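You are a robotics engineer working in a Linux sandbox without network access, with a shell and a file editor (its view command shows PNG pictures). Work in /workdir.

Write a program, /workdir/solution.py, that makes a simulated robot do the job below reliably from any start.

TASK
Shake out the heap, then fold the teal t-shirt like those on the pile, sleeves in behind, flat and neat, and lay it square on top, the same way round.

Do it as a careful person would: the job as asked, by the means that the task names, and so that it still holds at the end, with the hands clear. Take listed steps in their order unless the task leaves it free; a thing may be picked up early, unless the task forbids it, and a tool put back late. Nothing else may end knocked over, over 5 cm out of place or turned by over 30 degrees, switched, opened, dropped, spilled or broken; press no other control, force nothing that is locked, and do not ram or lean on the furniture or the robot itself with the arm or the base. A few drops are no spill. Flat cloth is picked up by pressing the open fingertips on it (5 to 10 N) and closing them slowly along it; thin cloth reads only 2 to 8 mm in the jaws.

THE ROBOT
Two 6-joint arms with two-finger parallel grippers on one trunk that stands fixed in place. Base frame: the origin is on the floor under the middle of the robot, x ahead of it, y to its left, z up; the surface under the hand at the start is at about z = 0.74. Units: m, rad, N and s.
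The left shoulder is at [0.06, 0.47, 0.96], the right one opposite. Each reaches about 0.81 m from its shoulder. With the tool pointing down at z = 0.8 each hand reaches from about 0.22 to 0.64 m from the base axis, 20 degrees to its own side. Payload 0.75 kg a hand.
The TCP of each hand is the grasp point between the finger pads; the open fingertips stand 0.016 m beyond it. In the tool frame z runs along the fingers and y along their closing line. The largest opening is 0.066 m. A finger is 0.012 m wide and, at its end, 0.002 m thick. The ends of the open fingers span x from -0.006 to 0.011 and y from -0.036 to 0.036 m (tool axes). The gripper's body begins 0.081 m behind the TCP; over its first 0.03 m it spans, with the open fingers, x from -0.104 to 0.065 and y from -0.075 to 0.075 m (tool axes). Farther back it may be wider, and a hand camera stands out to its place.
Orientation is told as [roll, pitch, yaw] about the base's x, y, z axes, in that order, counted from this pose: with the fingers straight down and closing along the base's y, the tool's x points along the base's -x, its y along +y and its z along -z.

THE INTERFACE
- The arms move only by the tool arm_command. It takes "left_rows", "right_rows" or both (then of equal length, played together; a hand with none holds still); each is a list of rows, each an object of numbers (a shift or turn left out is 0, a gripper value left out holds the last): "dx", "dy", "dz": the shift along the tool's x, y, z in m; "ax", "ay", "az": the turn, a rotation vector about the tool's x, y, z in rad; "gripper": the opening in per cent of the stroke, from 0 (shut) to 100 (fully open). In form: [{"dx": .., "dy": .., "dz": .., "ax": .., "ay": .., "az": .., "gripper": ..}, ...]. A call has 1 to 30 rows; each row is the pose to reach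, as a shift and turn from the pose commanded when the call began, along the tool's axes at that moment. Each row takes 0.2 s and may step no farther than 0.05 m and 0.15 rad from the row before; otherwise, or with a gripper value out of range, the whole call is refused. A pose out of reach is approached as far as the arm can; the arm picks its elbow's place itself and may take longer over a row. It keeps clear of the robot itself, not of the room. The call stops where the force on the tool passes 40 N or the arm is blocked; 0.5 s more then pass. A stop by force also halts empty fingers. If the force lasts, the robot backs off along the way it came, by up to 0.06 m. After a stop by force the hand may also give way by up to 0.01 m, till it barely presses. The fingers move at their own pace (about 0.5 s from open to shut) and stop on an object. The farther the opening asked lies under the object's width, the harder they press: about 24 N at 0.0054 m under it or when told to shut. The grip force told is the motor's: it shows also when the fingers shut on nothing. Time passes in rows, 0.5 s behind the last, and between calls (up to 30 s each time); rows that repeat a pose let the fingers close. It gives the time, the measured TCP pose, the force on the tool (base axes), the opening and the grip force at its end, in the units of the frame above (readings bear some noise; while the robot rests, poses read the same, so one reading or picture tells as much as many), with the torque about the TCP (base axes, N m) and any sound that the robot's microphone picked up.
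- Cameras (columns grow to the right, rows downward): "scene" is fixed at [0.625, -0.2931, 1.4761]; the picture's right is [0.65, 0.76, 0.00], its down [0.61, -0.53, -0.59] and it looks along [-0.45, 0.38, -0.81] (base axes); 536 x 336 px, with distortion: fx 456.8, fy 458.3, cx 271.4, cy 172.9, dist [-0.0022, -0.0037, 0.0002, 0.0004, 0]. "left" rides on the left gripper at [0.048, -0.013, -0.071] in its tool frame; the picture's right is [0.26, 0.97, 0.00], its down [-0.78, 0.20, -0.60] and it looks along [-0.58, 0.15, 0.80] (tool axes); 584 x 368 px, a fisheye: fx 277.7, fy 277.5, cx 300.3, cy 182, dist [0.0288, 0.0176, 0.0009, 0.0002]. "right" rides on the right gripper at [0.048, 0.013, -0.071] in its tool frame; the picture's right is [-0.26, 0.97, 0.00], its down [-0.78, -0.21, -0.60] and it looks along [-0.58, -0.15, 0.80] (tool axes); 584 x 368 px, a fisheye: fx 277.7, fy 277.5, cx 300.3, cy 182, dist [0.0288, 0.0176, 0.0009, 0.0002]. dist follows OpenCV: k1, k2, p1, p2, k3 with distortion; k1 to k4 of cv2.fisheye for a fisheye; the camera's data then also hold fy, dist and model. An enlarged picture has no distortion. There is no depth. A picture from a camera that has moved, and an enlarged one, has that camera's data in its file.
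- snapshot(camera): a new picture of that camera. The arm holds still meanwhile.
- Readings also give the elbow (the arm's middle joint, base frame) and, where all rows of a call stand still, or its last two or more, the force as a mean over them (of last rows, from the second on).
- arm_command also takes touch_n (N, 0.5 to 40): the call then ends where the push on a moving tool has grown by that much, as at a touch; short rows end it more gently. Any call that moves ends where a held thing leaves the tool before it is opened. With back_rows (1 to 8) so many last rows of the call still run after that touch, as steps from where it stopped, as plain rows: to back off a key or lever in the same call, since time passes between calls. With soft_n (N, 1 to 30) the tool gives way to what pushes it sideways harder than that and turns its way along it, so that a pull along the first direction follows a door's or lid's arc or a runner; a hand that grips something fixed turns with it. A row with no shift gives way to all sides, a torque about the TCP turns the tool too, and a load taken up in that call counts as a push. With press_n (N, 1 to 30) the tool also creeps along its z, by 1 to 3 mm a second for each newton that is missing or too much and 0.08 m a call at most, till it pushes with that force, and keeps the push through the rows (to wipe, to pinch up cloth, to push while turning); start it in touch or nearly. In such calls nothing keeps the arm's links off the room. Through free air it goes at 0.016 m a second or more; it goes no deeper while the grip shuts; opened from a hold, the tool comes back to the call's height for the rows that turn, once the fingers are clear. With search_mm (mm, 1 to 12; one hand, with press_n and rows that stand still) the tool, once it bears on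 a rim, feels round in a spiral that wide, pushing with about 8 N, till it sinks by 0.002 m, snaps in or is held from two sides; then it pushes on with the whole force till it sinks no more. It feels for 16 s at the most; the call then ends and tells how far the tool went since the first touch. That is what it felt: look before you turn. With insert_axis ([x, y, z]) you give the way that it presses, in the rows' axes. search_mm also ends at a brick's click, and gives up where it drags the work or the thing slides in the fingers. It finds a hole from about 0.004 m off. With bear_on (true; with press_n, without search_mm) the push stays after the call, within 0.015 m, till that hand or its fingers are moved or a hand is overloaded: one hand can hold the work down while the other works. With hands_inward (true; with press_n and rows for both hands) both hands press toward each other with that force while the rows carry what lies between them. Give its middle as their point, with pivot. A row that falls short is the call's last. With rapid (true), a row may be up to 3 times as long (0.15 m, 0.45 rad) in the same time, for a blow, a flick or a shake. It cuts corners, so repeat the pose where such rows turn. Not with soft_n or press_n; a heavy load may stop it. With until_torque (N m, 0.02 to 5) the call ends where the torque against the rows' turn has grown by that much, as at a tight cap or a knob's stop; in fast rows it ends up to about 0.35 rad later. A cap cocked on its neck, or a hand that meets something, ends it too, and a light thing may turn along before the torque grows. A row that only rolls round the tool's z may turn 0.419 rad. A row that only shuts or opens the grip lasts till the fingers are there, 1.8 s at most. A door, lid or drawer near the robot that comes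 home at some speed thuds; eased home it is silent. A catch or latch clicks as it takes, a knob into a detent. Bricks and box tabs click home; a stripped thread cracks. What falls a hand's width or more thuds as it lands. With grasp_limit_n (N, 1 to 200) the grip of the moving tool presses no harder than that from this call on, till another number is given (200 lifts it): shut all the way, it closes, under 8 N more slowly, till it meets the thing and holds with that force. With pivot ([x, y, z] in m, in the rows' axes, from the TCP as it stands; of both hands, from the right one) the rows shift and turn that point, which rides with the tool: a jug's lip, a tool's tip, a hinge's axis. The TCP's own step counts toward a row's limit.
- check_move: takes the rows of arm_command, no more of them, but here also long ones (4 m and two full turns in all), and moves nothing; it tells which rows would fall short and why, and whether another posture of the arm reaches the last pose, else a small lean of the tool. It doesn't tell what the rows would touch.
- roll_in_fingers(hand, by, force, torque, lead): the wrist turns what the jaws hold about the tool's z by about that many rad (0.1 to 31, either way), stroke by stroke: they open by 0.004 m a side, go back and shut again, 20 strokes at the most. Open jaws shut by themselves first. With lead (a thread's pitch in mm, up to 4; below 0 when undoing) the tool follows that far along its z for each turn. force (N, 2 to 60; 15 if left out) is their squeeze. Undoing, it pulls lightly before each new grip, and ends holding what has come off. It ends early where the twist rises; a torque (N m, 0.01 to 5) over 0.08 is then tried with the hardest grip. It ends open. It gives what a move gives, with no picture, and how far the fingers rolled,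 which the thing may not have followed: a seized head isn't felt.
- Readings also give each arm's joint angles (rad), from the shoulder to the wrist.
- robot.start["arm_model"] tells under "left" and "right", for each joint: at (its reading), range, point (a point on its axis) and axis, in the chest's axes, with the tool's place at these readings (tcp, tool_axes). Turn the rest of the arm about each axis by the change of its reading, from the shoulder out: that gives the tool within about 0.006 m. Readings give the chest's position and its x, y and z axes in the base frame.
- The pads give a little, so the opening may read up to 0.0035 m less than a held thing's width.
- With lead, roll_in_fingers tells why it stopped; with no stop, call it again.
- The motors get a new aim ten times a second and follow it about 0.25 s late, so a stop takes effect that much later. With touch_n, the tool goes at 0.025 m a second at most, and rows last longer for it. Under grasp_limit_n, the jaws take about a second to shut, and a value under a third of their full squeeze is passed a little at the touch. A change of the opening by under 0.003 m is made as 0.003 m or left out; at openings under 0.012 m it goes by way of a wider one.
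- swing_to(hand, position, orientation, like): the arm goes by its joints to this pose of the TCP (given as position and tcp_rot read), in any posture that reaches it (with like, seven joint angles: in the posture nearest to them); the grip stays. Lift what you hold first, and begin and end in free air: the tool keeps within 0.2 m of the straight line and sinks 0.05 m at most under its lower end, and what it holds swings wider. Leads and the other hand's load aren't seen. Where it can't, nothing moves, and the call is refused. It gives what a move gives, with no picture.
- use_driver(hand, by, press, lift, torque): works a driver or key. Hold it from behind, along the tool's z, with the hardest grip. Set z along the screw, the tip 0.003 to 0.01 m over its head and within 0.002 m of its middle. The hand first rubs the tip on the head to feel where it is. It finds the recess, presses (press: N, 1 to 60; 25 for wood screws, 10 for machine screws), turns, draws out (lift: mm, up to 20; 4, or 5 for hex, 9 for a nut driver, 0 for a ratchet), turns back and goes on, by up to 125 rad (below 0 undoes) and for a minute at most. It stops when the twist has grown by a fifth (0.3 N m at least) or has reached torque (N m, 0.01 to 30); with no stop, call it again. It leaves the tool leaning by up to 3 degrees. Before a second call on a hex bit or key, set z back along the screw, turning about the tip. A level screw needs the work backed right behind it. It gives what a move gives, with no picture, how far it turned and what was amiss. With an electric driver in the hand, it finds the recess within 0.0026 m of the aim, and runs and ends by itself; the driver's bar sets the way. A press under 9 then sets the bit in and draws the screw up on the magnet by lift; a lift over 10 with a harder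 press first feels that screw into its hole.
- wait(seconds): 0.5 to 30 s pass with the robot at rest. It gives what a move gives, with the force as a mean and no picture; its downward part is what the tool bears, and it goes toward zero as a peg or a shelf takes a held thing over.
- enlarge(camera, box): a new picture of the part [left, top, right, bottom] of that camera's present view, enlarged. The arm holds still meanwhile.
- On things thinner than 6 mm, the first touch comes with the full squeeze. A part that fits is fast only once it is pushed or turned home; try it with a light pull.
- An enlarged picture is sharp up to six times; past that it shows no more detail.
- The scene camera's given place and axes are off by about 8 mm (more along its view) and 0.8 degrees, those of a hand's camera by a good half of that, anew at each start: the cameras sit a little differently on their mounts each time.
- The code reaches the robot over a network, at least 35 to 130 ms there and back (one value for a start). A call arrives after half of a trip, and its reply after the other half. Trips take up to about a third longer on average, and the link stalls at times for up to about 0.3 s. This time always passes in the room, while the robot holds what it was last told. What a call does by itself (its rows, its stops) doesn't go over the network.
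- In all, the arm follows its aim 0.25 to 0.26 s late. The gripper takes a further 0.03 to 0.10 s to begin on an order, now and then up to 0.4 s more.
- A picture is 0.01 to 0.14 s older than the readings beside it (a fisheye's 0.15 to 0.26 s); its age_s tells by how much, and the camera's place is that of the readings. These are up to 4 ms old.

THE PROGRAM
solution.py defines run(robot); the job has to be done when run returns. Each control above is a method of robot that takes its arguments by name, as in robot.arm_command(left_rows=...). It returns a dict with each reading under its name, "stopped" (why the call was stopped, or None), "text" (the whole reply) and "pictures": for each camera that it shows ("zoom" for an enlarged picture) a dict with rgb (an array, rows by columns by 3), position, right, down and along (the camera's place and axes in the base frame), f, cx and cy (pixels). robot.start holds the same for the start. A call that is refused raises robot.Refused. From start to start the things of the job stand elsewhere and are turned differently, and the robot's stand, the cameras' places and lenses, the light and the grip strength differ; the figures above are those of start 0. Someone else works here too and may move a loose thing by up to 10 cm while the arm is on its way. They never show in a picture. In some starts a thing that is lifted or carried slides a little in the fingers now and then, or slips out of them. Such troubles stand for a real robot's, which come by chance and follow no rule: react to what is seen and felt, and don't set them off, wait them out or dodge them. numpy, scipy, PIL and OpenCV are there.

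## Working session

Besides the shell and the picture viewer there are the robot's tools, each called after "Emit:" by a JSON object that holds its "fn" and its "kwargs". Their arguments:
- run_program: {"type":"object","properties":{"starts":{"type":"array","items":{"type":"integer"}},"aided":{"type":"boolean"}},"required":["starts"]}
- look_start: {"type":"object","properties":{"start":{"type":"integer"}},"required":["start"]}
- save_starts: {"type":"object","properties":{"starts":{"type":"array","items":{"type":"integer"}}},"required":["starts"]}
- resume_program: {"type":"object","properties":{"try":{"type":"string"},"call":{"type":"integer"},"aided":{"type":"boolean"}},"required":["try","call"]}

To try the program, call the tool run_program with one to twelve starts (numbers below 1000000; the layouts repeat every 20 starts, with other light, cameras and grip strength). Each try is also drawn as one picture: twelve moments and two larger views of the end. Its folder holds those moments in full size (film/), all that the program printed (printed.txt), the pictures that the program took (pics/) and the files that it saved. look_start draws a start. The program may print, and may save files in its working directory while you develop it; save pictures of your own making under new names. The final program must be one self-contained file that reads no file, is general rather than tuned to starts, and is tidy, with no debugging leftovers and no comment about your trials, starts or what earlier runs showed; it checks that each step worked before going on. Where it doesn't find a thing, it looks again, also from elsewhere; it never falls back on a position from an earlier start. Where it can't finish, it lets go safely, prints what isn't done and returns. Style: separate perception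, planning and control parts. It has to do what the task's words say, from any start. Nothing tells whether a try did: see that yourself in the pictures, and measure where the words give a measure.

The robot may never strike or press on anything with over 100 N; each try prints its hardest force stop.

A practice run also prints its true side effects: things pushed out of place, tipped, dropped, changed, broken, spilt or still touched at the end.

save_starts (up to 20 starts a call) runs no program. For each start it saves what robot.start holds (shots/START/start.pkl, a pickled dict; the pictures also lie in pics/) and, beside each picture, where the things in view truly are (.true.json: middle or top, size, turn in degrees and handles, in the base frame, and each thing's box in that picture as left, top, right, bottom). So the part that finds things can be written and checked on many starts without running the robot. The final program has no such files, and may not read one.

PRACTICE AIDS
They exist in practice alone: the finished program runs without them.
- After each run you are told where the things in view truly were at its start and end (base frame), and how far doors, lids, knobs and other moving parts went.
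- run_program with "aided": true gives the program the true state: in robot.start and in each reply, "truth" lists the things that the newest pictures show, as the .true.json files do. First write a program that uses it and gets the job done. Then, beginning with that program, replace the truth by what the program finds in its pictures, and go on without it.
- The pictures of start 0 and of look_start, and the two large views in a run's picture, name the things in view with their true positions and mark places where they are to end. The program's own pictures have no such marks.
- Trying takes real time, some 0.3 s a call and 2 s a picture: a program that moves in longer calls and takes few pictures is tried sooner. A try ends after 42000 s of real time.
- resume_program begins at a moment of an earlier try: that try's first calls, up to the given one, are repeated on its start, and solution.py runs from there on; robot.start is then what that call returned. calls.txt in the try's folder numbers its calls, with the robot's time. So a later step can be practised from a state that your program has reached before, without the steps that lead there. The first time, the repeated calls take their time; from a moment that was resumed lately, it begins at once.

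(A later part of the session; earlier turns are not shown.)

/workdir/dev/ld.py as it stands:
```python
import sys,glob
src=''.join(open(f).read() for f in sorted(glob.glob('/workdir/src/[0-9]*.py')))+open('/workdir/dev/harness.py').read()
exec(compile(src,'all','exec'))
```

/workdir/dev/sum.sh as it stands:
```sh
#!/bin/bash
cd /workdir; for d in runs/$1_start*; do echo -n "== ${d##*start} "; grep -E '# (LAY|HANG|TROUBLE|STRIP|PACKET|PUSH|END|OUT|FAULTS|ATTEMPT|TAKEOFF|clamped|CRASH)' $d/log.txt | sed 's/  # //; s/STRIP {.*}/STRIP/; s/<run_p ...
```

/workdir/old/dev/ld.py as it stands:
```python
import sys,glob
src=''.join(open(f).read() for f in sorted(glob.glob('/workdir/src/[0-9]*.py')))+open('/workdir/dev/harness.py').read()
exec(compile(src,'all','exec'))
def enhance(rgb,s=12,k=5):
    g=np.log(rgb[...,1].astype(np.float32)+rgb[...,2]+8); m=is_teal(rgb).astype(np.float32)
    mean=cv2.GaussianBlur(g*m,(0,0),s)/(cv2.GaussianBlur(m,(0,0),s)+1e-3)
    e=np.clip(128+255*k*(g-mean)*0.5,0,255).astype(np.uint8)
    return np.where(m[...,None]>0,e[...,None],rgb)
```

Emit:
{"fn": "run_program", "kwargs": {"starts": [84,85,86,87,88,89,90,91,92,95,98,99], "aided": true}}

```text
start 84: the program ran to its end; ended at 530 s after 402 calls; force stops 0; side effects: none; picture: runs/057_start84/film.png
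truly, at the start (base frame, m): teal t-shirt middle [0.455, -0.054, 0.771], its own corners (two of the hem, then the upper outer ends) [[0.464, -0.014, 0.741], [0.483, -0.064, 0.742], [0.467, -0.174, 0.741], [0.399, -0.017, 0.741]], the middle of its top edge [0.455, -0.078, 0.783], 20% lying open; folded teal t-shirt middle [0.432, 0.277, 0.771], turned -71.0 degrees; folded teal t-shirt middle [0.441, 0.287, 0.75], turned -74.0 degrees
truly, at the end (base frame, m): teal t-shirt middle [0.414, 0.285, 0.794], its own corners (two of the hem, then the upper outer ends) [[0.454, 0.325, 0.788], [0.46, 0.28, 0.791], [0.428, 0.332, 0.809], [0.407, 0.336, 0.799]], the middle of its top edge [0.518, 0.343, 0.788], 29% lying open
The shirt lies folded on the pile.

start 85: the program ran to its end; ended at 665 s after 476 calls; force stops 0; side effects: none; picture: runs/057_start85/film.png
truly, at the start (base frame, m): teal t-shirt middle [0.475, -0.086, 0.771], its own corners (two of the hem, then the upper outer ends) [[0.466, -0.126, 0.741], [0.447, -0.076, 0.742], [0.463, 0.034, 0.741], [0.531, -0.123, 0.741]], the middle of its top edge [0.475, -0.062, 0.783], 20% lying open; folded teal t-shirt middle [0.475, 0.276, 0.771], turned -94.0 degrees; folded teal t-shirt middle [0.485, 0.276, 0.75], turned -97.0 degrees
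truly, at the end (base frame, m): teal t-shirt middle [0.565, 0.042, 0.752], its own corners (two of the hem, then the upper outer ends) [[0.553, -0.165, 0.742], [0.582, -0.14, 0.742], [0.601, 0.135, 0.784], [0.463, 0.08, 0.775]], the middle of its top edge [0.497, 0.154, 0.753], 49% lying open

start 86: the program ran to its end; ended at 402 s after 299 calls; force stops 0; side effects: none; picture: runs/057_start86/film.png
truly, at the start (base frame, m): teal t-shirt middle [0.455, -0.054, 0.771], its own corners (two of the hem, then the upper outer ends) [[0.464, -0.014, 0.741], [0.483, -0.064, 0.742], [0.467, -0.174, 0.741], [0.399, -0.017, 0.741]], the middle of its top edge [0.455, -0.078, 0.783], 20% lying open; folded teal t-shirt middle [0.469, 0.288, 0.771], turned -93.0 degrees; folded teal t-shirt middle [0.479, 0.288, 0.75], turned -96.0 degrees
truly, at the end (base frame, m): teal t-shirt middle [0.462, 0.301, 0.793], its own corners (two of the hem, then the upper outer ends) [[0.533, 0.305, 0.79], [0.507, 0.258, 0.791], [0.484, 0.34, 0.799], [0.495, 0.299, 0.79]], the middle of its top edge [0.571, 0.297, 0.792], 29% lying open
The shirt lies folded on the pile.

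start 87: the program ran to its end; ended at 620 s after 470 calls; force stops 0; side effects: none; picture: runs/057_start87/film.png
truly, at the start (base frame, m): teal t-shirt middle [0.463, -0.061, 0.772], its own corners (two of the hem, then the upper outer ends) [[0.376, -0.068, 0.742], [0.449, -0.056, 0.741], [0.509, -0.159, 0.741], [0.405, 0.015, 0.741]], the middle of its top edge [0.551, -0.084, 0.742], 21% lying open; folded teal t-shirt middle [0.422, 0.251, 0.771], turned -101.0 degrees; folded teal t-shirt middle [0.431, 0.249, 0.75], turned -103.0 degrees
truly, at the end (base frame, m): teal t-shirt middle [0.402, 0.241, 0.794], its own corners (two of the hem, then the upper outer ends) [[0.485, 0.219, 0.798], [0.465, 0.22, 0.793], [0.4, 0.191, 0.791], [0.425, 0.312, 0.791]], the middle of its top edge [0.508, 0.213, 0.792], 27% lying open
The shirt lies folded on the pile.

start 88: the program ran to its end; ended at 435 s after 320 calls; force stops 0; side effects: none; picture: runs/057_start88/film.png
truly, at the start (base frame, m): teal t-shirt middle [0.467, -0.079, 0.772], its own corners (two of the hem, then the upper outer ends) [[0.554, -0.071, 0.742], [0.481, -0.084, 0.741], [0.421, 0.019, 0.741], [0.525, -0.155, 0.741]], the middle of its top edge [0.379, -0.056, 0.742], 21% lying open; folded teal t-shirt middle [0.437, 0.271, 0.771], turned -104.0 degrees; folded teal t-shirt middle [0.446, 0.27, 0.75], turned -106.0 degrees
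truly, at the end (base frame, m): teal t-shirt middle [0.413, 0.278, 0.793], its own corners (two of the hem, then the upper outer ends) [[0.473, 0.303, 0.789], [0.453, 0.249, 0.792], [0.428, 0.265, 0.792], [0.476, 0.356, 0.775]], the middle of its top edge [0.538, 0.255, 0.783], 31% lying open
The shirt lies folded on the pile.

start 89: the program ran to its end; ended at 802 s after 528 calls; force stops 0; side effects: none; picture: runs/057_start89/film.png
truly, at the start (base frame, m): teal t-shirt middle [0.463, -0.061, 0.772], its own corners (two of the hem, then the upper outer ends) [[0.376, -0.068, 0.742], [0.449, -0.056, 0.741], [0.509, -0.159, 0.741], [0.405, 0.015, 0.741]], the middle of its top edge [0.551, -0.084, 0.742], 21% lying open; folded teal t-shirt middle [0.392, 0.261, 0.771], turned -85.0 degrees; folded teal t-shirt middle [0.404, 0.268, 0.75], turned -88.0 degrees
truly, at the end (base frame, m): teal t-shirt middle [0.381, 0.257, 0.792], its own corners (two of the hem, then the upper outer ends) [[0.462, 0.272, 0.792], [0.436, 0.24, 0.792], [0.406, 0.306, 0.795], [0.432, 0.245, 0.791]], the middle of its top edge [0.494, 0.282, 0.787], 30% lying open
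The shirt lies folded on the pile.

start 90: the program ran to its end; ended at 655 s after 463 calls; force stops 0; side effects: none; picture: runs/057_start90/film.png
truly, at the start (base frame, m): teal t-shirt middle [0.467, -0.079, 0.772], its own corners (two of the hem, then the upper outer ends) [[0.554, -0.072, 0.742], [0.481, -0.084, 0.741], [0.421, 0.019, 0.741], [0.525, -0.155, 0.741]], the middle of its top edge [0.379, -0.056, 0.742], 21% lying open; folded teal t-shirt middle [0.453, 0.283, 0.771], turned -59.0 degrees; folded teal t-shirt middle [0.459, 0.288, 0.75], turned -61.0 degrees
truly, at the end (base frame, m): teal t-shirt middle [0.416, -0.063, 0.751], its own corners (two of the hem, then the upper outer ends) [[0.591, 0.013, 0.752], [0.627, -0.081, 0.742], [0.332, -0.184, 0.741], [0.351, 0.025, 0.766]], the middle of its top edge [0.311, -0.099, 0.742], 63% lying open

start 91: the program ran to its end; ended at 427 s after 318 calls; force stops 0; side effects: none; picture: runs/057_start91/film.png
truly, at the start (base frame, m): teal t-shirt middle [0.463, -0.061, 0.772], its own corners (two of the hem, then the upper outer ends) [[0.376, -0.068, 0.742], [0.449, -0.056, 0.741], [0.509, -0.159, 0.741], [0.405, 0.015, 0.741]], the middle of its top edge [0.551, -0.084, 0.742], 21% lying open; folded teal t-shirt middle [0.416, 0.291, 0.771], turned -77.0 degrees; folded teal t-shirt middle [0.426, 0.304, 0.75], turned -80.0 degrees
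truly, at the end (base frame, m): teal t-shirt middle [0.414, 0.294, 0.793], its own corners (two of the hem, then the upper outer ends) [[0.472, 0.326, 0.792], [0.483, 0.289, 0.794], [0.426, 0.339, 0.795], [0.461, 0.3, 0.789]], the middle of its top edge [0.525, 0.329, 0.783], 30% lying open
The shirt lies folded on the pile.

start 92: the program ran to its end; ended at 786 s after 554 calls; force stops 0; side effects: none; picture: runs/057_start92/film.png
truly, at the start (base frame, m): teal t-shirt middle [0.455, -0.054, 0.771], its own corners (two of the hem, then the upper outer ends) [[0.464, -0.014, 0.741], [0.483, -0.064, 0.742], [0.467, -0.174, 0.741], [0.399, -0.017, 0.741]], the middle of its top edge [0.455, -0.078, 0.783], 20% lying open; folded teal t-shirt middle [0.446, 0.287, 0.771], turned -94.0 degrees; folded teal t-shirt middle [0.456, 0.286, 0.75], turned -97.0 degrees
truly, at the end (base frame, m): teal t-shirt middle [0.437, -0.054, 0.747], its own corners (two of the hem, then the upper outer ends) [[0.647, 0.015, 0.751], [0.649, -0.021, 0.765], [0.339, -0.05, 0.754], [0.338, -0.101, 0.766]], the middle of its top edge [0.246, -0.095, 0.742], 52% lying open; folded teal t-shirt middle [0.446, 0.287, 0.771], turned -94.0 degrees; folded teal t-shirt middle [0.456, 0.286, 0.75], turned -97.0 degrees
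Not done: folding the shirt neatly onto the pile (an arm was stopped on its way).

start 95: the program ran to its end; ended at 683 s after 463 calls; force stops 0; side effects: none; picture: runs/057_start95/film.png
truly, at the start (base frame, m): teal t-shirt middle [0.455, -0.054, 0.771], its own corners (two of the hem, then the upper outer ends) [[0.464, -0.014, 0.741], [0.483, -0.064, 0.742], [0.467, -0.174, 0.741], [0.399, -0.017, 0.741]], the middle of its top edge [0.455, -0.078, 0.783], 20% lying open; folded teal t-shirt middle [0.473, 0.252, 0.771], turned -106.0 degrees; folded teal t-shirt middle [0.483, 0.253, 0.75], turned -108.0 degrees
truly, at the end (base frame, m): teal t-shirt middle [0.394, -0.287, 0.754], its own corners (two of the hem, then the upper outer ends) [[0.407, -0.058, 0.758], [0.421, -0.109, 0.747], [0.529, -0.321, 0.749], [0.3, -0.255, 0.778]], the middle of its top edge [0.405, -0.487, 0.751], 41% lying open

start 98: the program ran to its end; ended at 721 s after 543 calls; force stops 0; side effects: none; picture: runs/057_start98/film.png
truly, at the start (base frame, m): teal t-shirt middle [0.455, -0.054, 0.771], its own corners (two of the hem, then the upper outer ends) [[0.464, -0.014, 0.741], [0.483, -0.064, 0.742], [0.467, -0.174, 0.741], [0.399, -0.017, 0.741]], the middle of its top edge [0.455, -0.078, 0.783], 20% lying open; folded teal t-shirt middle [0.454, 0.284, 0.771], turned -65.0 degrees; folded teal t-shirt middle [0.461, 0.29, 0.75], turned -68.0 degrees
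truly, at the end (base frame, m): teal t-shirt middle [0.447, 0.289, 0.793], its own corners (two of the hem, then the upper outer ends) [[0.519, 0.33, 0.791], [0.54, 0.294, 0.79], [0.435, 0.342, 0.801], [0.491, 0.292, 0.788]], the middle of its top edge [0.541, 0.346, 0.787], 28% lying open
The shirt lies folded on the pile.

start 99: the program ran to its end; ended at 814 s after 610 calls; force stops 0; side effects: none; picture: runs/057_start99/film.png
truly, at the start (base frame, m): teal t-shirt middle [0.455, -0.054, 0.771], its own corners (two of the hem, then the upper outer ends) [[0.464, -0.014, 0.741], [0.483, -0.064, 0.742], [0.467, -0.174, 0.741], [0.399, -0.017, 0.741]], the middle of its top edge [0.455, -0.078, 0.783], 20% lying open; folded teal t-shirt middle [0.475, 0.303, 0.771], turned -90.0 degrees; folded teal t-shirt middle [0.486, 0.306, 0.75], turned -92.0 degrees
truly, at the end (base frame, m): teal t-shirt middle [0.466, 0.302, 0.793], its own corners (two of the hem, then the upper outer ends) [[0.479, 0.224, 0.783], [0.541, 0.268, 0.79], [0.508, 0.263, 0.798], [0.5, 0.385, 0.762]], the middle of its top edge [0.572, 0.315, 0.798], 28% lying open
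Not done: folding the shirt neatly onto the pile (it is not smooth; its front is off the middle; it does not lie square on the pile).
```

```bash
cd /workdir && dev/sum.sh 057 | sed 's/overhang 0\.[23][0-9]* //' | cut -c1-330; python3 dev/all.py 057
```

```text
== 84 A H H e s s h s h STRIP [0.174, 0.152, 0.165] 0.413 
   PACKET [0.525, -0.041, 13.292, 0.232, 0.183] fill 0.96 out 0.004 print 0.002 collar [0.48, 0.01] crease 0.1 share 0.93 wmax 0.19 FAULTS [] P P P P clamped False [0.0057, 0.0032] 
   PACKET [0.529, -0.037, 14.189, 0.235, 0.18] fill 0.949 out 0.007 print 0.002 collar [0.346, 0.017] crease 0.2 share 0.932 wmax 0.19 clamped False [0.0081, 0.0035] 
   PACKET [0.531, -0.03, 17.963, 0.236, 0.176] fill 0.937 out 0.007 print 0.006 collar [0.306, 0.022] crease 0.1 share 0.901 wmax 0.185 clamped True [0.0092, 0.0057] 
   PACKET [0.392, 0.197, 22.349, 0.226, 0.18] fill 0.967 out 0.006 print 0.008 collar [0.357, 0.017] crease 1.4 share 0.991 wmax 0.192 overhang 0.016 P P FAULTS [] END 530.1 
== 85 A H H e h s s s s h s h STRIP [0.181, 0.172, 0.147] 0.423 
   PACKET [0.514, -0.042, 6.139, 0.211, 0.18] fill 0.957 out 0.006 print 0.006 collar [0.726, 0.004] crease 0.6 share 0.965 wmax 0.188 FAULTS [] P P clamped True [0.0069, 0.0046] 
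   PACKET [0.456, 0.21, -5.685, 0.217, 0.193] fill 0.957 out 0.012 print 0.025 collar [0.683, 0.016] crease 2.6 share 1.03 wmax 0.207 overhang 0.015 P FAULTS ['it is not smooth', 'a part of it sticks out', 'its front is off the middle'] A 
   PACKET [0.463, 0.293, -4.425, 0.217, 0.194] fill 0.959 out 0.013 print 0.029 collar [0.68, 0.019] crease 4.4 share 1.044 wmax 0.209 overhang 0.015 TAKEOFF H H e h OUT OF TIME END 664.5 
== 86 A H H e s s h STRIP [0.177, 0.171, 0.156] 0.425 
   PACKET [0.52, -0.065, 9.293, 0.216, 0.175] fill 0.981 out 0.008 print 0.003 collar [0.591, 0.008] crease 0.3 share 0.969 wmax 0.19 FAULTS [] P P P clamped True [0.0067, 0.0058] 
   PACKET [0.468, 0.211, -5.918, 0.215, 0.177] fill 0.964 out 0.007 print 0.002 collar [0.683, 0.004] crease 0.5 share 1.017 wmax 0.189 overhang 0.008 P FAULTS [] END 401.5 
== 87 A H H e s s h STRIP [0.16, 0.162, 0.159] 0.425 
   PACKET [0.512, -0.044, 12.764, 0.201, 0.173] fill 0.978 out 0.026 print 0.001 collar [0.318, 0.039] crease 13.9 share 0.856 wmax 0.205 FAULTS ['it is not smooth', 'a part of it sticks out', 'its front is off the middle'] A H H e s s h STRIP [0.181, 0.166, 0.151] 0.424 
   PACKET [0.514, -0.064, 22.143, 0.22, 0.181] fill 0.938 out 0.005 print 0.004 collar [0.571, 0.008] crease 3.4 share 0.966 wmax 0.188 FAULTS ['it is not smooth'] P P clamped True [0.006, 0.0085] 
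   PACKET [0.407, 0.24, -13.561, 0.207, 0.182] fill 0.982 out 0.011 print 0.006 collar [0.626, 0.006] crease 3.2 share 0.984 wmax 0.198 overhang 0.014 FAULTS [] END 619.7 
== 88 A H H e s s h STRIP [0.174, 0.166, 0.165] 0.414 
   PACKET [0.531, -0.05, 8.135, 0.233, 0.184] fill 0.949 out 0.007 print 0.01 collar [0.354, 0.005] crease 0.1 share 0.895 wmax 0.198 FAULTS [] P P P clamped False [0.0059, 0.0042] 
   PACKET [0.531, -0.048, 9.322, 0.234, 0.186] fill 0.947 out 0.013 print 0.009 collar [0.469, 0.0] crease 0.7 share 0.913 wmax 0.204 clamped True [0.0067, 0.0059] 
   PACKET [0.419, 0.244, -9.402, 0.229, 0.188] fill 0.96 out 0.005 print 0.006 collar [0.413, 0.005] crease 0.0 share 0.918 wmax 0.194 overhang 0.02 P FAULTS [] END 434.9 
== 89 A H H H H e h s H H e TROUBLE an arm was stopped on its way H H e h s h TROUBLE an arm was stopped on its way h STRIP [0.181, 0.162, 0.157] 0.425 
   PACKET [0.519, -0.064, 17.346, 0.222, 0.172] fill 0.967 out 0.003 print 0.002 collar [0.635, 0.001] crease 0.5 share 0.923 wmax 0.178 FAULTS [] P clamped True [0.0089, 0.0066] 
   PACKET [0.392, 0.24, 4.993, 0.222, 0.179] fill 0.964 out 0.003 print 0.006 collar [0.762, 0.016] crease 0.9 share 0.975 wmax 0.184 overhang 0.003 P FAULTS [] END 801.4 
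== 90 A H H e s s h STRIP [0.174, 0.182, 0.158] 0.423 
   PACKET [0.518, -0.053, 19.952, 0.218, 0.191] fill 0.968 out 0.006 print 0.004 collar [0.696, 0.006] crease 0.1 share 0.903 wmax 0.201 FAULTS [] P P clamped True [0.0054, 0.0054] 
   PACKET [0.375, 0.198, 41.792, 0.223, 0.199] fill 0.927 out 0.006 print 0.005 collar [0.695, 0.01] crease 0.2 share 0.918 wmax 0.21 overhang 0.03 P P FAULTS ['a part of it sticks out', 'it does not lie square on the pile'] A 
   PACKET [0.442, 0.288, 37.628, 0.225, 0.194] fill 0.938 out 0.01 print 0.014 collar [0.339, 0.012] crease 0.2 share 0.936 wmax 0.212 overhang 0.028 TAKEOFF H H H H e h s OUT OF TIME END 654.3 
== 91 A H H e h s s h STRIP [0.183, 0.183, 0.169] 0.426 
   PACKET [0.524, -0.057, 14.503, 0.221, 0.188] fill 0.972 out 0.007 print 0.006 collar [0.587, 0.006] crease 0.5 share 0.896 wmax 0.197 FAULTS [] P P clamped True [0.0059, 0.0063] 
   PACKET [0.435, 0.2, 16.489, 0.22, 0.19] fill 0.973 out 0.004 print 0.004 collar [0.586, 0.004] crease 0.2 share 1.004 wmax 0.198 overhang 0.021 P FAULTS [] END 426.3 
== 92 A H H H e s TROUBLE an arm was stopped on its way H H e s s s h STRIP [0.184, 0.179, 0.178] 0.423 
   PACKET [0.504, -0.062, 13.486, 0.193, 0.194] fill 0.956 out 0.003 print 0.001 collar [0.435, 0.033] crease 13.0 share 0.859 wmax 0.2 FAULTS ["it is not of the pile's size", 'it is not smooth', 'its front is off the middle'] A H H H e h s h STRIP [0.177, 0.18, 0.165] 0.43 TROUBLE an arm was stopped on its way END 786.3 
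== 95 A H H e s H H e h s H H s s s s h STRIP [0.168, 0.171, 0.159] 0.422 
   PACKET [0.517, -0.063, 9.157, 0.218, 0.181] fill 0.974 out 0.004 print 0.019 collar [0.616, 0.013] crease 0.1 share 0.973 wmax 0.189 FAULTS ['its front is off the middle'] A H H H OUT OF TIME END 682.5 
== 98 A H H e s s h STRIP [0.174, 0.158, 0.134] 0.423 
   PACKET [0.507, -0.055, 22.783, 0.19, 0.179] fill 0.966 out 0.006 print 0.013 collar [0.273, 0.014] crease 12.2 share 0.915 wmax 0.189 FAULTS ["it is not of the pile's size", 'it is not smooth', 'its collar does not show on top'] A H H e h s s h STRIP [0.182, 0.172, 0.163] 0.428 
   PACKET [0.517, -0.051, 11.502, 0.213, 0.178] fill 0.962 out 0.005 print 0.001 collar [0.437, 0.005] crease 0.1 share 0.935 wmax 0.187 FAULTS [] P P clamped True [0.0099, 0.0062] 
   PACKET [0.374, 0.218, 30.55, 0.216, 0.184] fill 0.956 out 0.004 print 0.001 collar [0.669, 0.007] crease 0.0 share 0.985 wmax 0.192 overhang 0.014 P P FAULTS [] END 720.4 
== 99 A H H e s s h STRIP [0.172, 0.163, 0.154] 0.417 
   PACKET [0.516, -0.009, 3.223, 0.196, 0.177] fill 0.957 out 0.007 print 0.019 collar [0.394, 0.036] crease 12.1 share 0.89 wmax 0.187 FAULTS ["it is not of the pile's size", 'it is not smooth', 'its front is off the middle'] A H H e h TROUBLE the cloth could not be pinched h s s h STRIP [0.183, 0.184, 0.18] 0.428 
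   PACKET [0.516, -0.04, 8.431, 0.203, 0.187] fill 0.938 out 0.007 print 0.003 collar [0.344, 0.019] crease 8.7 share 0.937 wmax 0.199 FAULTS ['it is not smooth'] P P P P clamped True [0.0061, 0.006] 
   PACKET [0.446, 0.196, 6.281, 0.23, 0.184] fill 0.922 out 0.003 print 0.014 collar [0.236, 0.014] crease 8.5 share 0.802 wmax 0.188 overhang 0.029 P P FAULTS ['it is not smooth', 'its front is off the middle', 'it does not lie square on the pile'] END 813.8 
```

View /workdir/m.png

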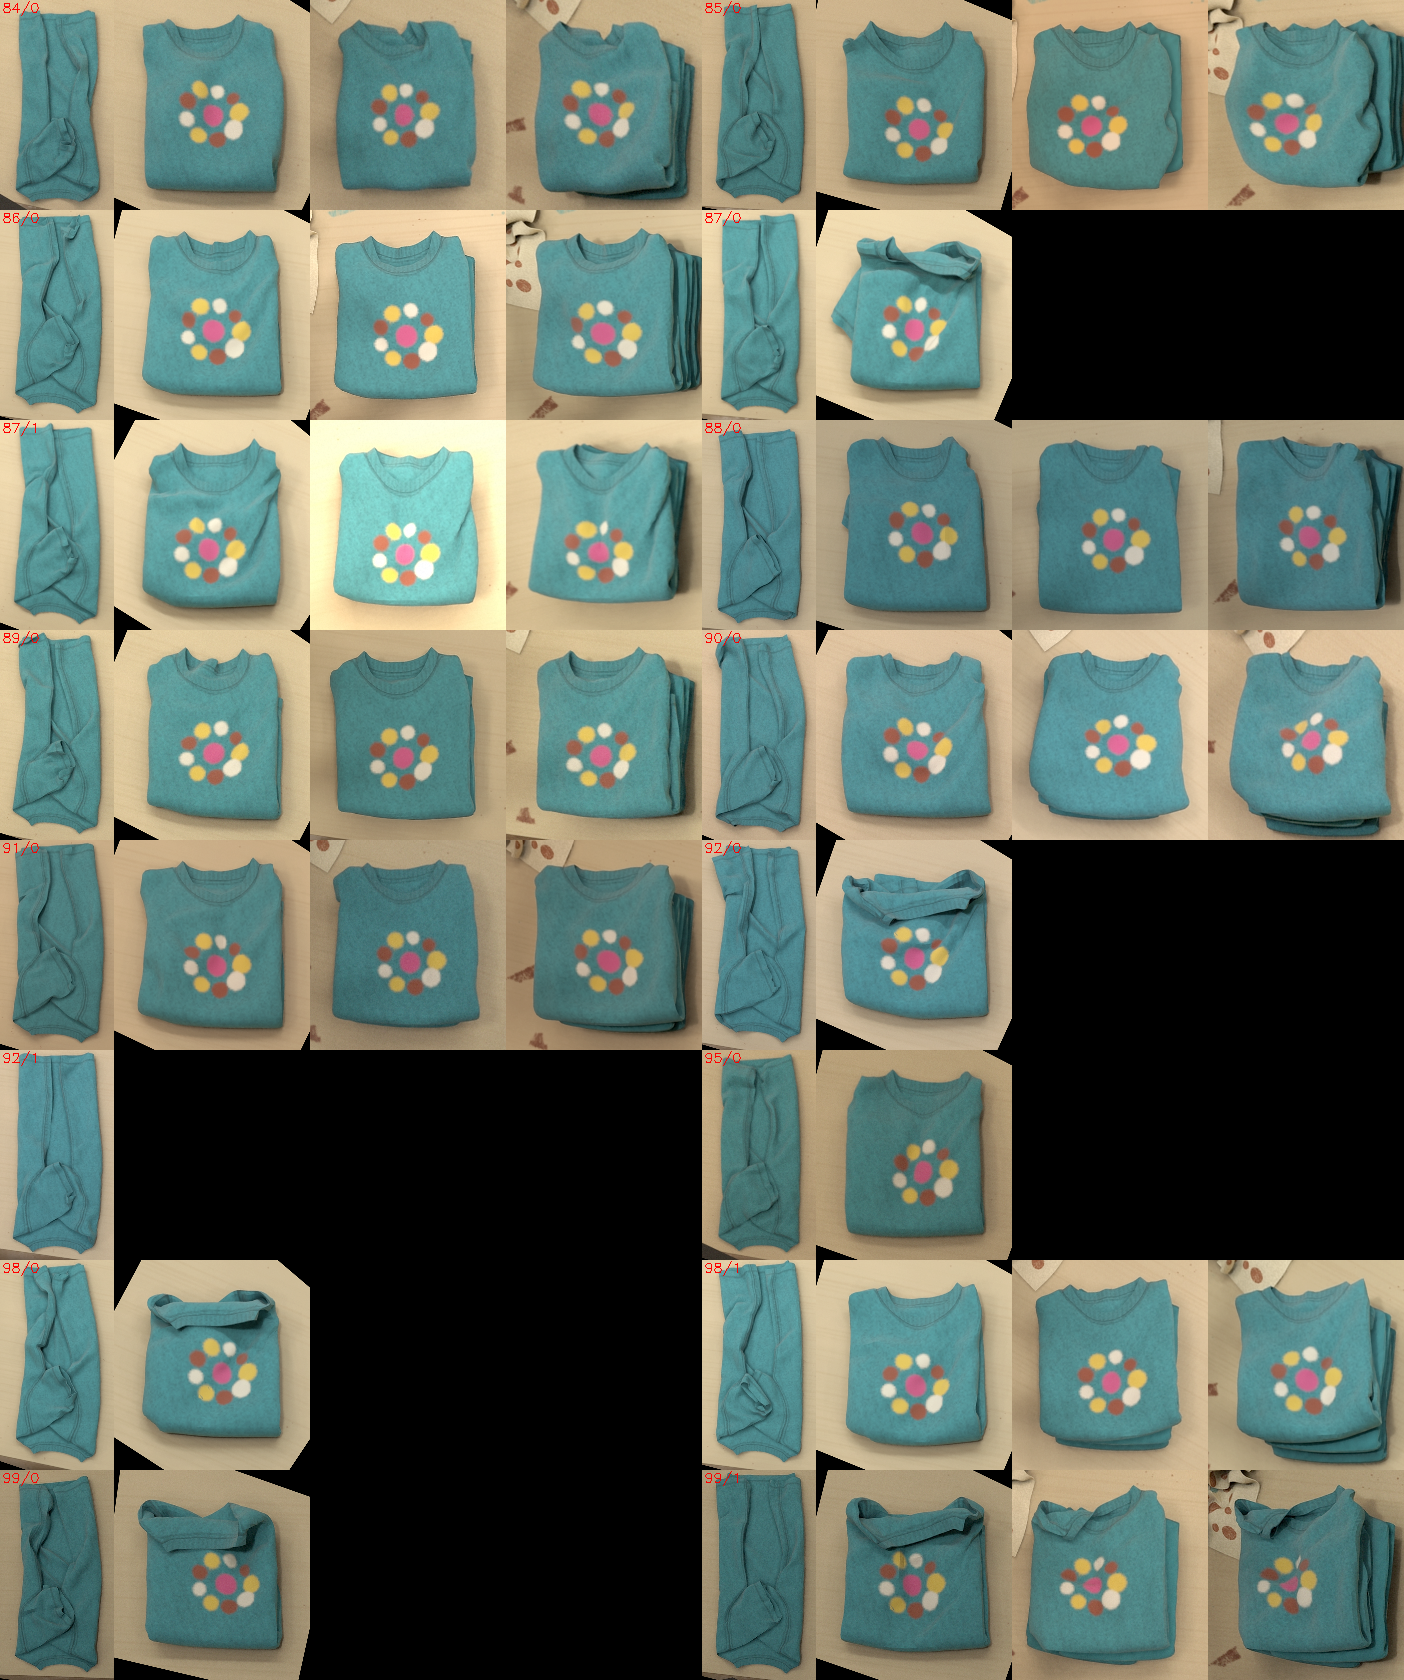

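```bash
cd /workdir && wc -l src/*.py && cat src/50_job.py
```

```text
  153 src/10_kin.py
  224 src/15_vision.py
  412 src/20_shirt.py
  504 src/30_plan.py
  197 src/40_control.py
  301 src/45_hands.py
  198 src/50_job.py
 1989 total


# ======================================================================================
# The job
# ======================================================================================

class Job:
    ATTEMPTS = 8
    SLACK = 0.005  # how much of the tolerance the first attempt keeps in hand for the way onto the pile

    def __init__(self, robot):
        self.body = Body(robot)
        self.eyes, self.hands = Eyes(self.body), Hands(self.body)
        self.home = None  # the pile as it lay before it was slid nearer
        self.carried = False  # whether the shirt may lie on the pile
        self.forget()

    def forget(self):
        self.held = []  # where the hands last let the shirt go
        self.hangs = 0  # how often in a row it hung from one hand
        self.lays = []  # the holds of the two-handed lays tried since then
        self.last = None  # the lay that left the shirt as it lies
        self.pulls = 0  # how often its sleeves were drawn out since that lay

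    def hang(self, cloth):
        points, hangs = plan_hang(cloth, self.held, self.eyes.pile), self.hangs
        self.forget()
        if not points:
            raise Trouble("the shirt is out of reach")
        self.hands.take_tip(points, cloth.centre)
        self.held, self.hangs = [self.hands.hang_out()], hangs + 1

    def lay(self, lay, cloth):
        self.lays.append(lay.hold)
        self.hands.take(lay, cloth.centre)
        self.held, self.hangs, self.last, self.pulls = [], 0, None, 0
        self.hands.lay_out(lay)
        self.held, self.last = lay.left_at(), lay

    def open_further(self, shirt):
        """One more lay or shake, as the way the shirt lies allows."""
        lay = None
        if (self.hangs or self.lays) and len(self.lays) < 12:
            lay = plan_lay(shirt, self.eyes.pile, self.last, self.lays[-2:-1] == self.lays[-1:])
            if lay is None and self.hangs >= 2 and len(self.held) == 1:
                lay = plan_diagonal(shirt.cloth, self.held[0], self.eyes.pile)
        if lay and all(lay.grips.values()):
            self.lay(lay, shirt.cloth)
        else:
            self.hang(shirt.cloth)

    def draw_out_sleeves(self, shirt, sides):
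        """Frees the sleeves that lie tucked under, then draws both cuffs apart."""
        self.pulls += 1
        cloth = shirt.cloth
        for side in sides:
            self.hands.roll(plan_trail(cloth, follow_side(cloth, shirt.flat, side), side, self.eyes.pile), cloth.centre)
            cloth = self.eyes.look(0.006)[1]
        self.hands.pull([plan_pull(cloth, shirt.flat, side, self.eyes.pile) for side in SIDES], cloth.centre)

    def lies_smooth(self, shirt):
        if not (self.last and self.last.hold == "hem"):
            return False
        if self.pulls:
            return shirt.is_smooth(edges=0.7, shoulders=0.5)
        return shirt.is_smooth(edges=0.85 if self.lays.count("hem") < 3 else 0.7)

    def spread(self):
        """Shakes the shirt out and lays it face down, collar to the robot, sleeves out; gives the look at it."""
        for _ in range(40):
            shirt = Shirt(*self.eyes.look(), self.last and self.last.collar)
            tucked = [side for side in SIDES if shirt.sleeve_out(side) < (0.8 if self.pulls < 2 else 0.6)]
            try:
                if not self.lies_smooth(shirt) or (tucked and self.pulls >= 3):
                    self.open_further(shirt)
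                elif tucked:
                    self.draw_out_sleeves(shirt, tucked)
                else:
                    return shirt
            except Trouble:
                self.hands.let_go()
        raise Trouble("the shirt does not lie flat")

    def fold_sides(self, shirt):
        """Folds the flanks and then the sleeves onto the back; gives the strip that this leaves."""
        cloth, frame = shirt.cloth, shirt.flat
        for side in SIDES:
            self.hands.roll(plan_flank(cloth, frame, side, self.eyes.pile), cloth.centre)
        for side in SIDES:
            cloth = self.eyes.look(0.008)[1]
            if side == SIDES[0]:
                frame = follow_collar(cloth, frame)
            self.hands.roll(plan_sleeve(cloth, frame, side, self.eyes.pile), cloth.centre)
        cloth = self.eyes.look(0.008)[1]
        return cloth, Strip(cloth, frame)

    def fold_in_half(self, cloth, strip):
        self.hands.halve(Halving(cloth, strip), cloth.centre)
        return self.eyes.look_at_packet(-strip.axes[0])

    def push(self, push):
        self.hands.push(push)
        self.eyes.pile = push.moved

    def bring_pile_in_reach(self, packet):
        for _ in range(6):
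            push = plan_push(packet, self.eyes.pile)
            if push is None:
                return packet
            self.home = self.home or self.eyes.pile
            self.push(push)
            packet = self.eyes.look_at_packet(packet.axes[0])
        raise Trouble("the pile is out of reach")

    def put_pile_back(self):
        """Slides the pile, with what lies on it, to where it was found; gives the last look at its top."""
        top = self.eyes.look_at_pile()
        for _ in range(4):
            pile, before = self.eyes.pile, top
            push = self.home and plan_push_back(pile, self.home.origin)
            if push is None:
                break
            self.push(push)
            top = self.eyes.look_at_pile()
            seen = pile.placed(top.world(before.local(pile.origin)), top.angle - before.angle)
            if np.linalg.norm(seen.origin - push.moved.origin) < 0.04:
                self.eyes.pile = seen
        if self.home and np.linalg.norm(self.eyes.pile.origin - self.home.origin) < 0.04:
            self.home = None
        return top

    def clamp(self, packet):
        for back in (0.062, 0.075, 0.085):
            carry = Carry(packet, self.eyes.pile, back)
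            if self.hands.clamp(carry):
                return carry
            self.hands.unclamp()
            packet = self.eyes.look_at_packet(packet.axes[0])
        raise Trouble("the folded shirt could not be taken up")

    def stack(self, packet):
        """Lays the folded shirt on the pile; gives the look at it there."""
        carry = self.clamp(self.bring_pile_in_reach(packet))
        self.carried = True
        self.hands.carry(carry)
        self.hands.pat(plan_pats(self.eyes.pile))
        return self.put_pile_back()

    def unstack(self):
        """Takes the shirt off the pile if it got there."""
        for _ in range(3):
            self.carried = self.carried and not self.eyes.sees_shirt_on_table()
            if not self.carried:
                return
            self.hands.take_off(self.eyes.look_at_pile())
        raise Trouble("the shirt could not be taken off the pile")

    def attempt(self, slack, last):
        """Folds the shirt and, if it is neat or this is the last attempt, stacks it; gives what is amiss."""
        self.unstack()
        self.forget()
        packet = self.fold_in_half(*self.fold_sides(self.spread()))
        faults = packet.faults(self.eyes.pile, slack)
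        if faults and not last:
            return faults
        return self.stack(packet).faults(self.eyes.pile, self.SLACK, stacked=True)

    def recover(self):
        self.hands.let_go()
        if self.home:
            self.put_pile_back()

    def do(self):
        """Does the job, from the start again where it turns out badly; gives what is amiss in the end."""
        if not (self.eyes.calibrate() or self.eyes.calibrate()):
            raise Trouble("the cameras could not be calibrated")
        for count in range(self.ATTEMPTS):
            try:
                faults = self.attempt(self.SLACK * min(count / 4, 1), count == self.ATTEMPTS - 1)
            except Trouble as trouble:
                faults = [str(trouble)]
                self.recover()
            if not faults:
                break
        return faults + ["the pile is not back in its place"] * bool(self.home)


def run(robot):
    job = Job(robot)
    try:
        faults = job.do()
    except Trouble as trouble:
        job.hands.let_go()
        faults = [str(trouble)]
    if faults:
        print(f"Not done: folding the shirt neatly onto the pile ({'; '.join(faults)}).")
    else:
        print("The shirt lies folded on the pile.")
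```

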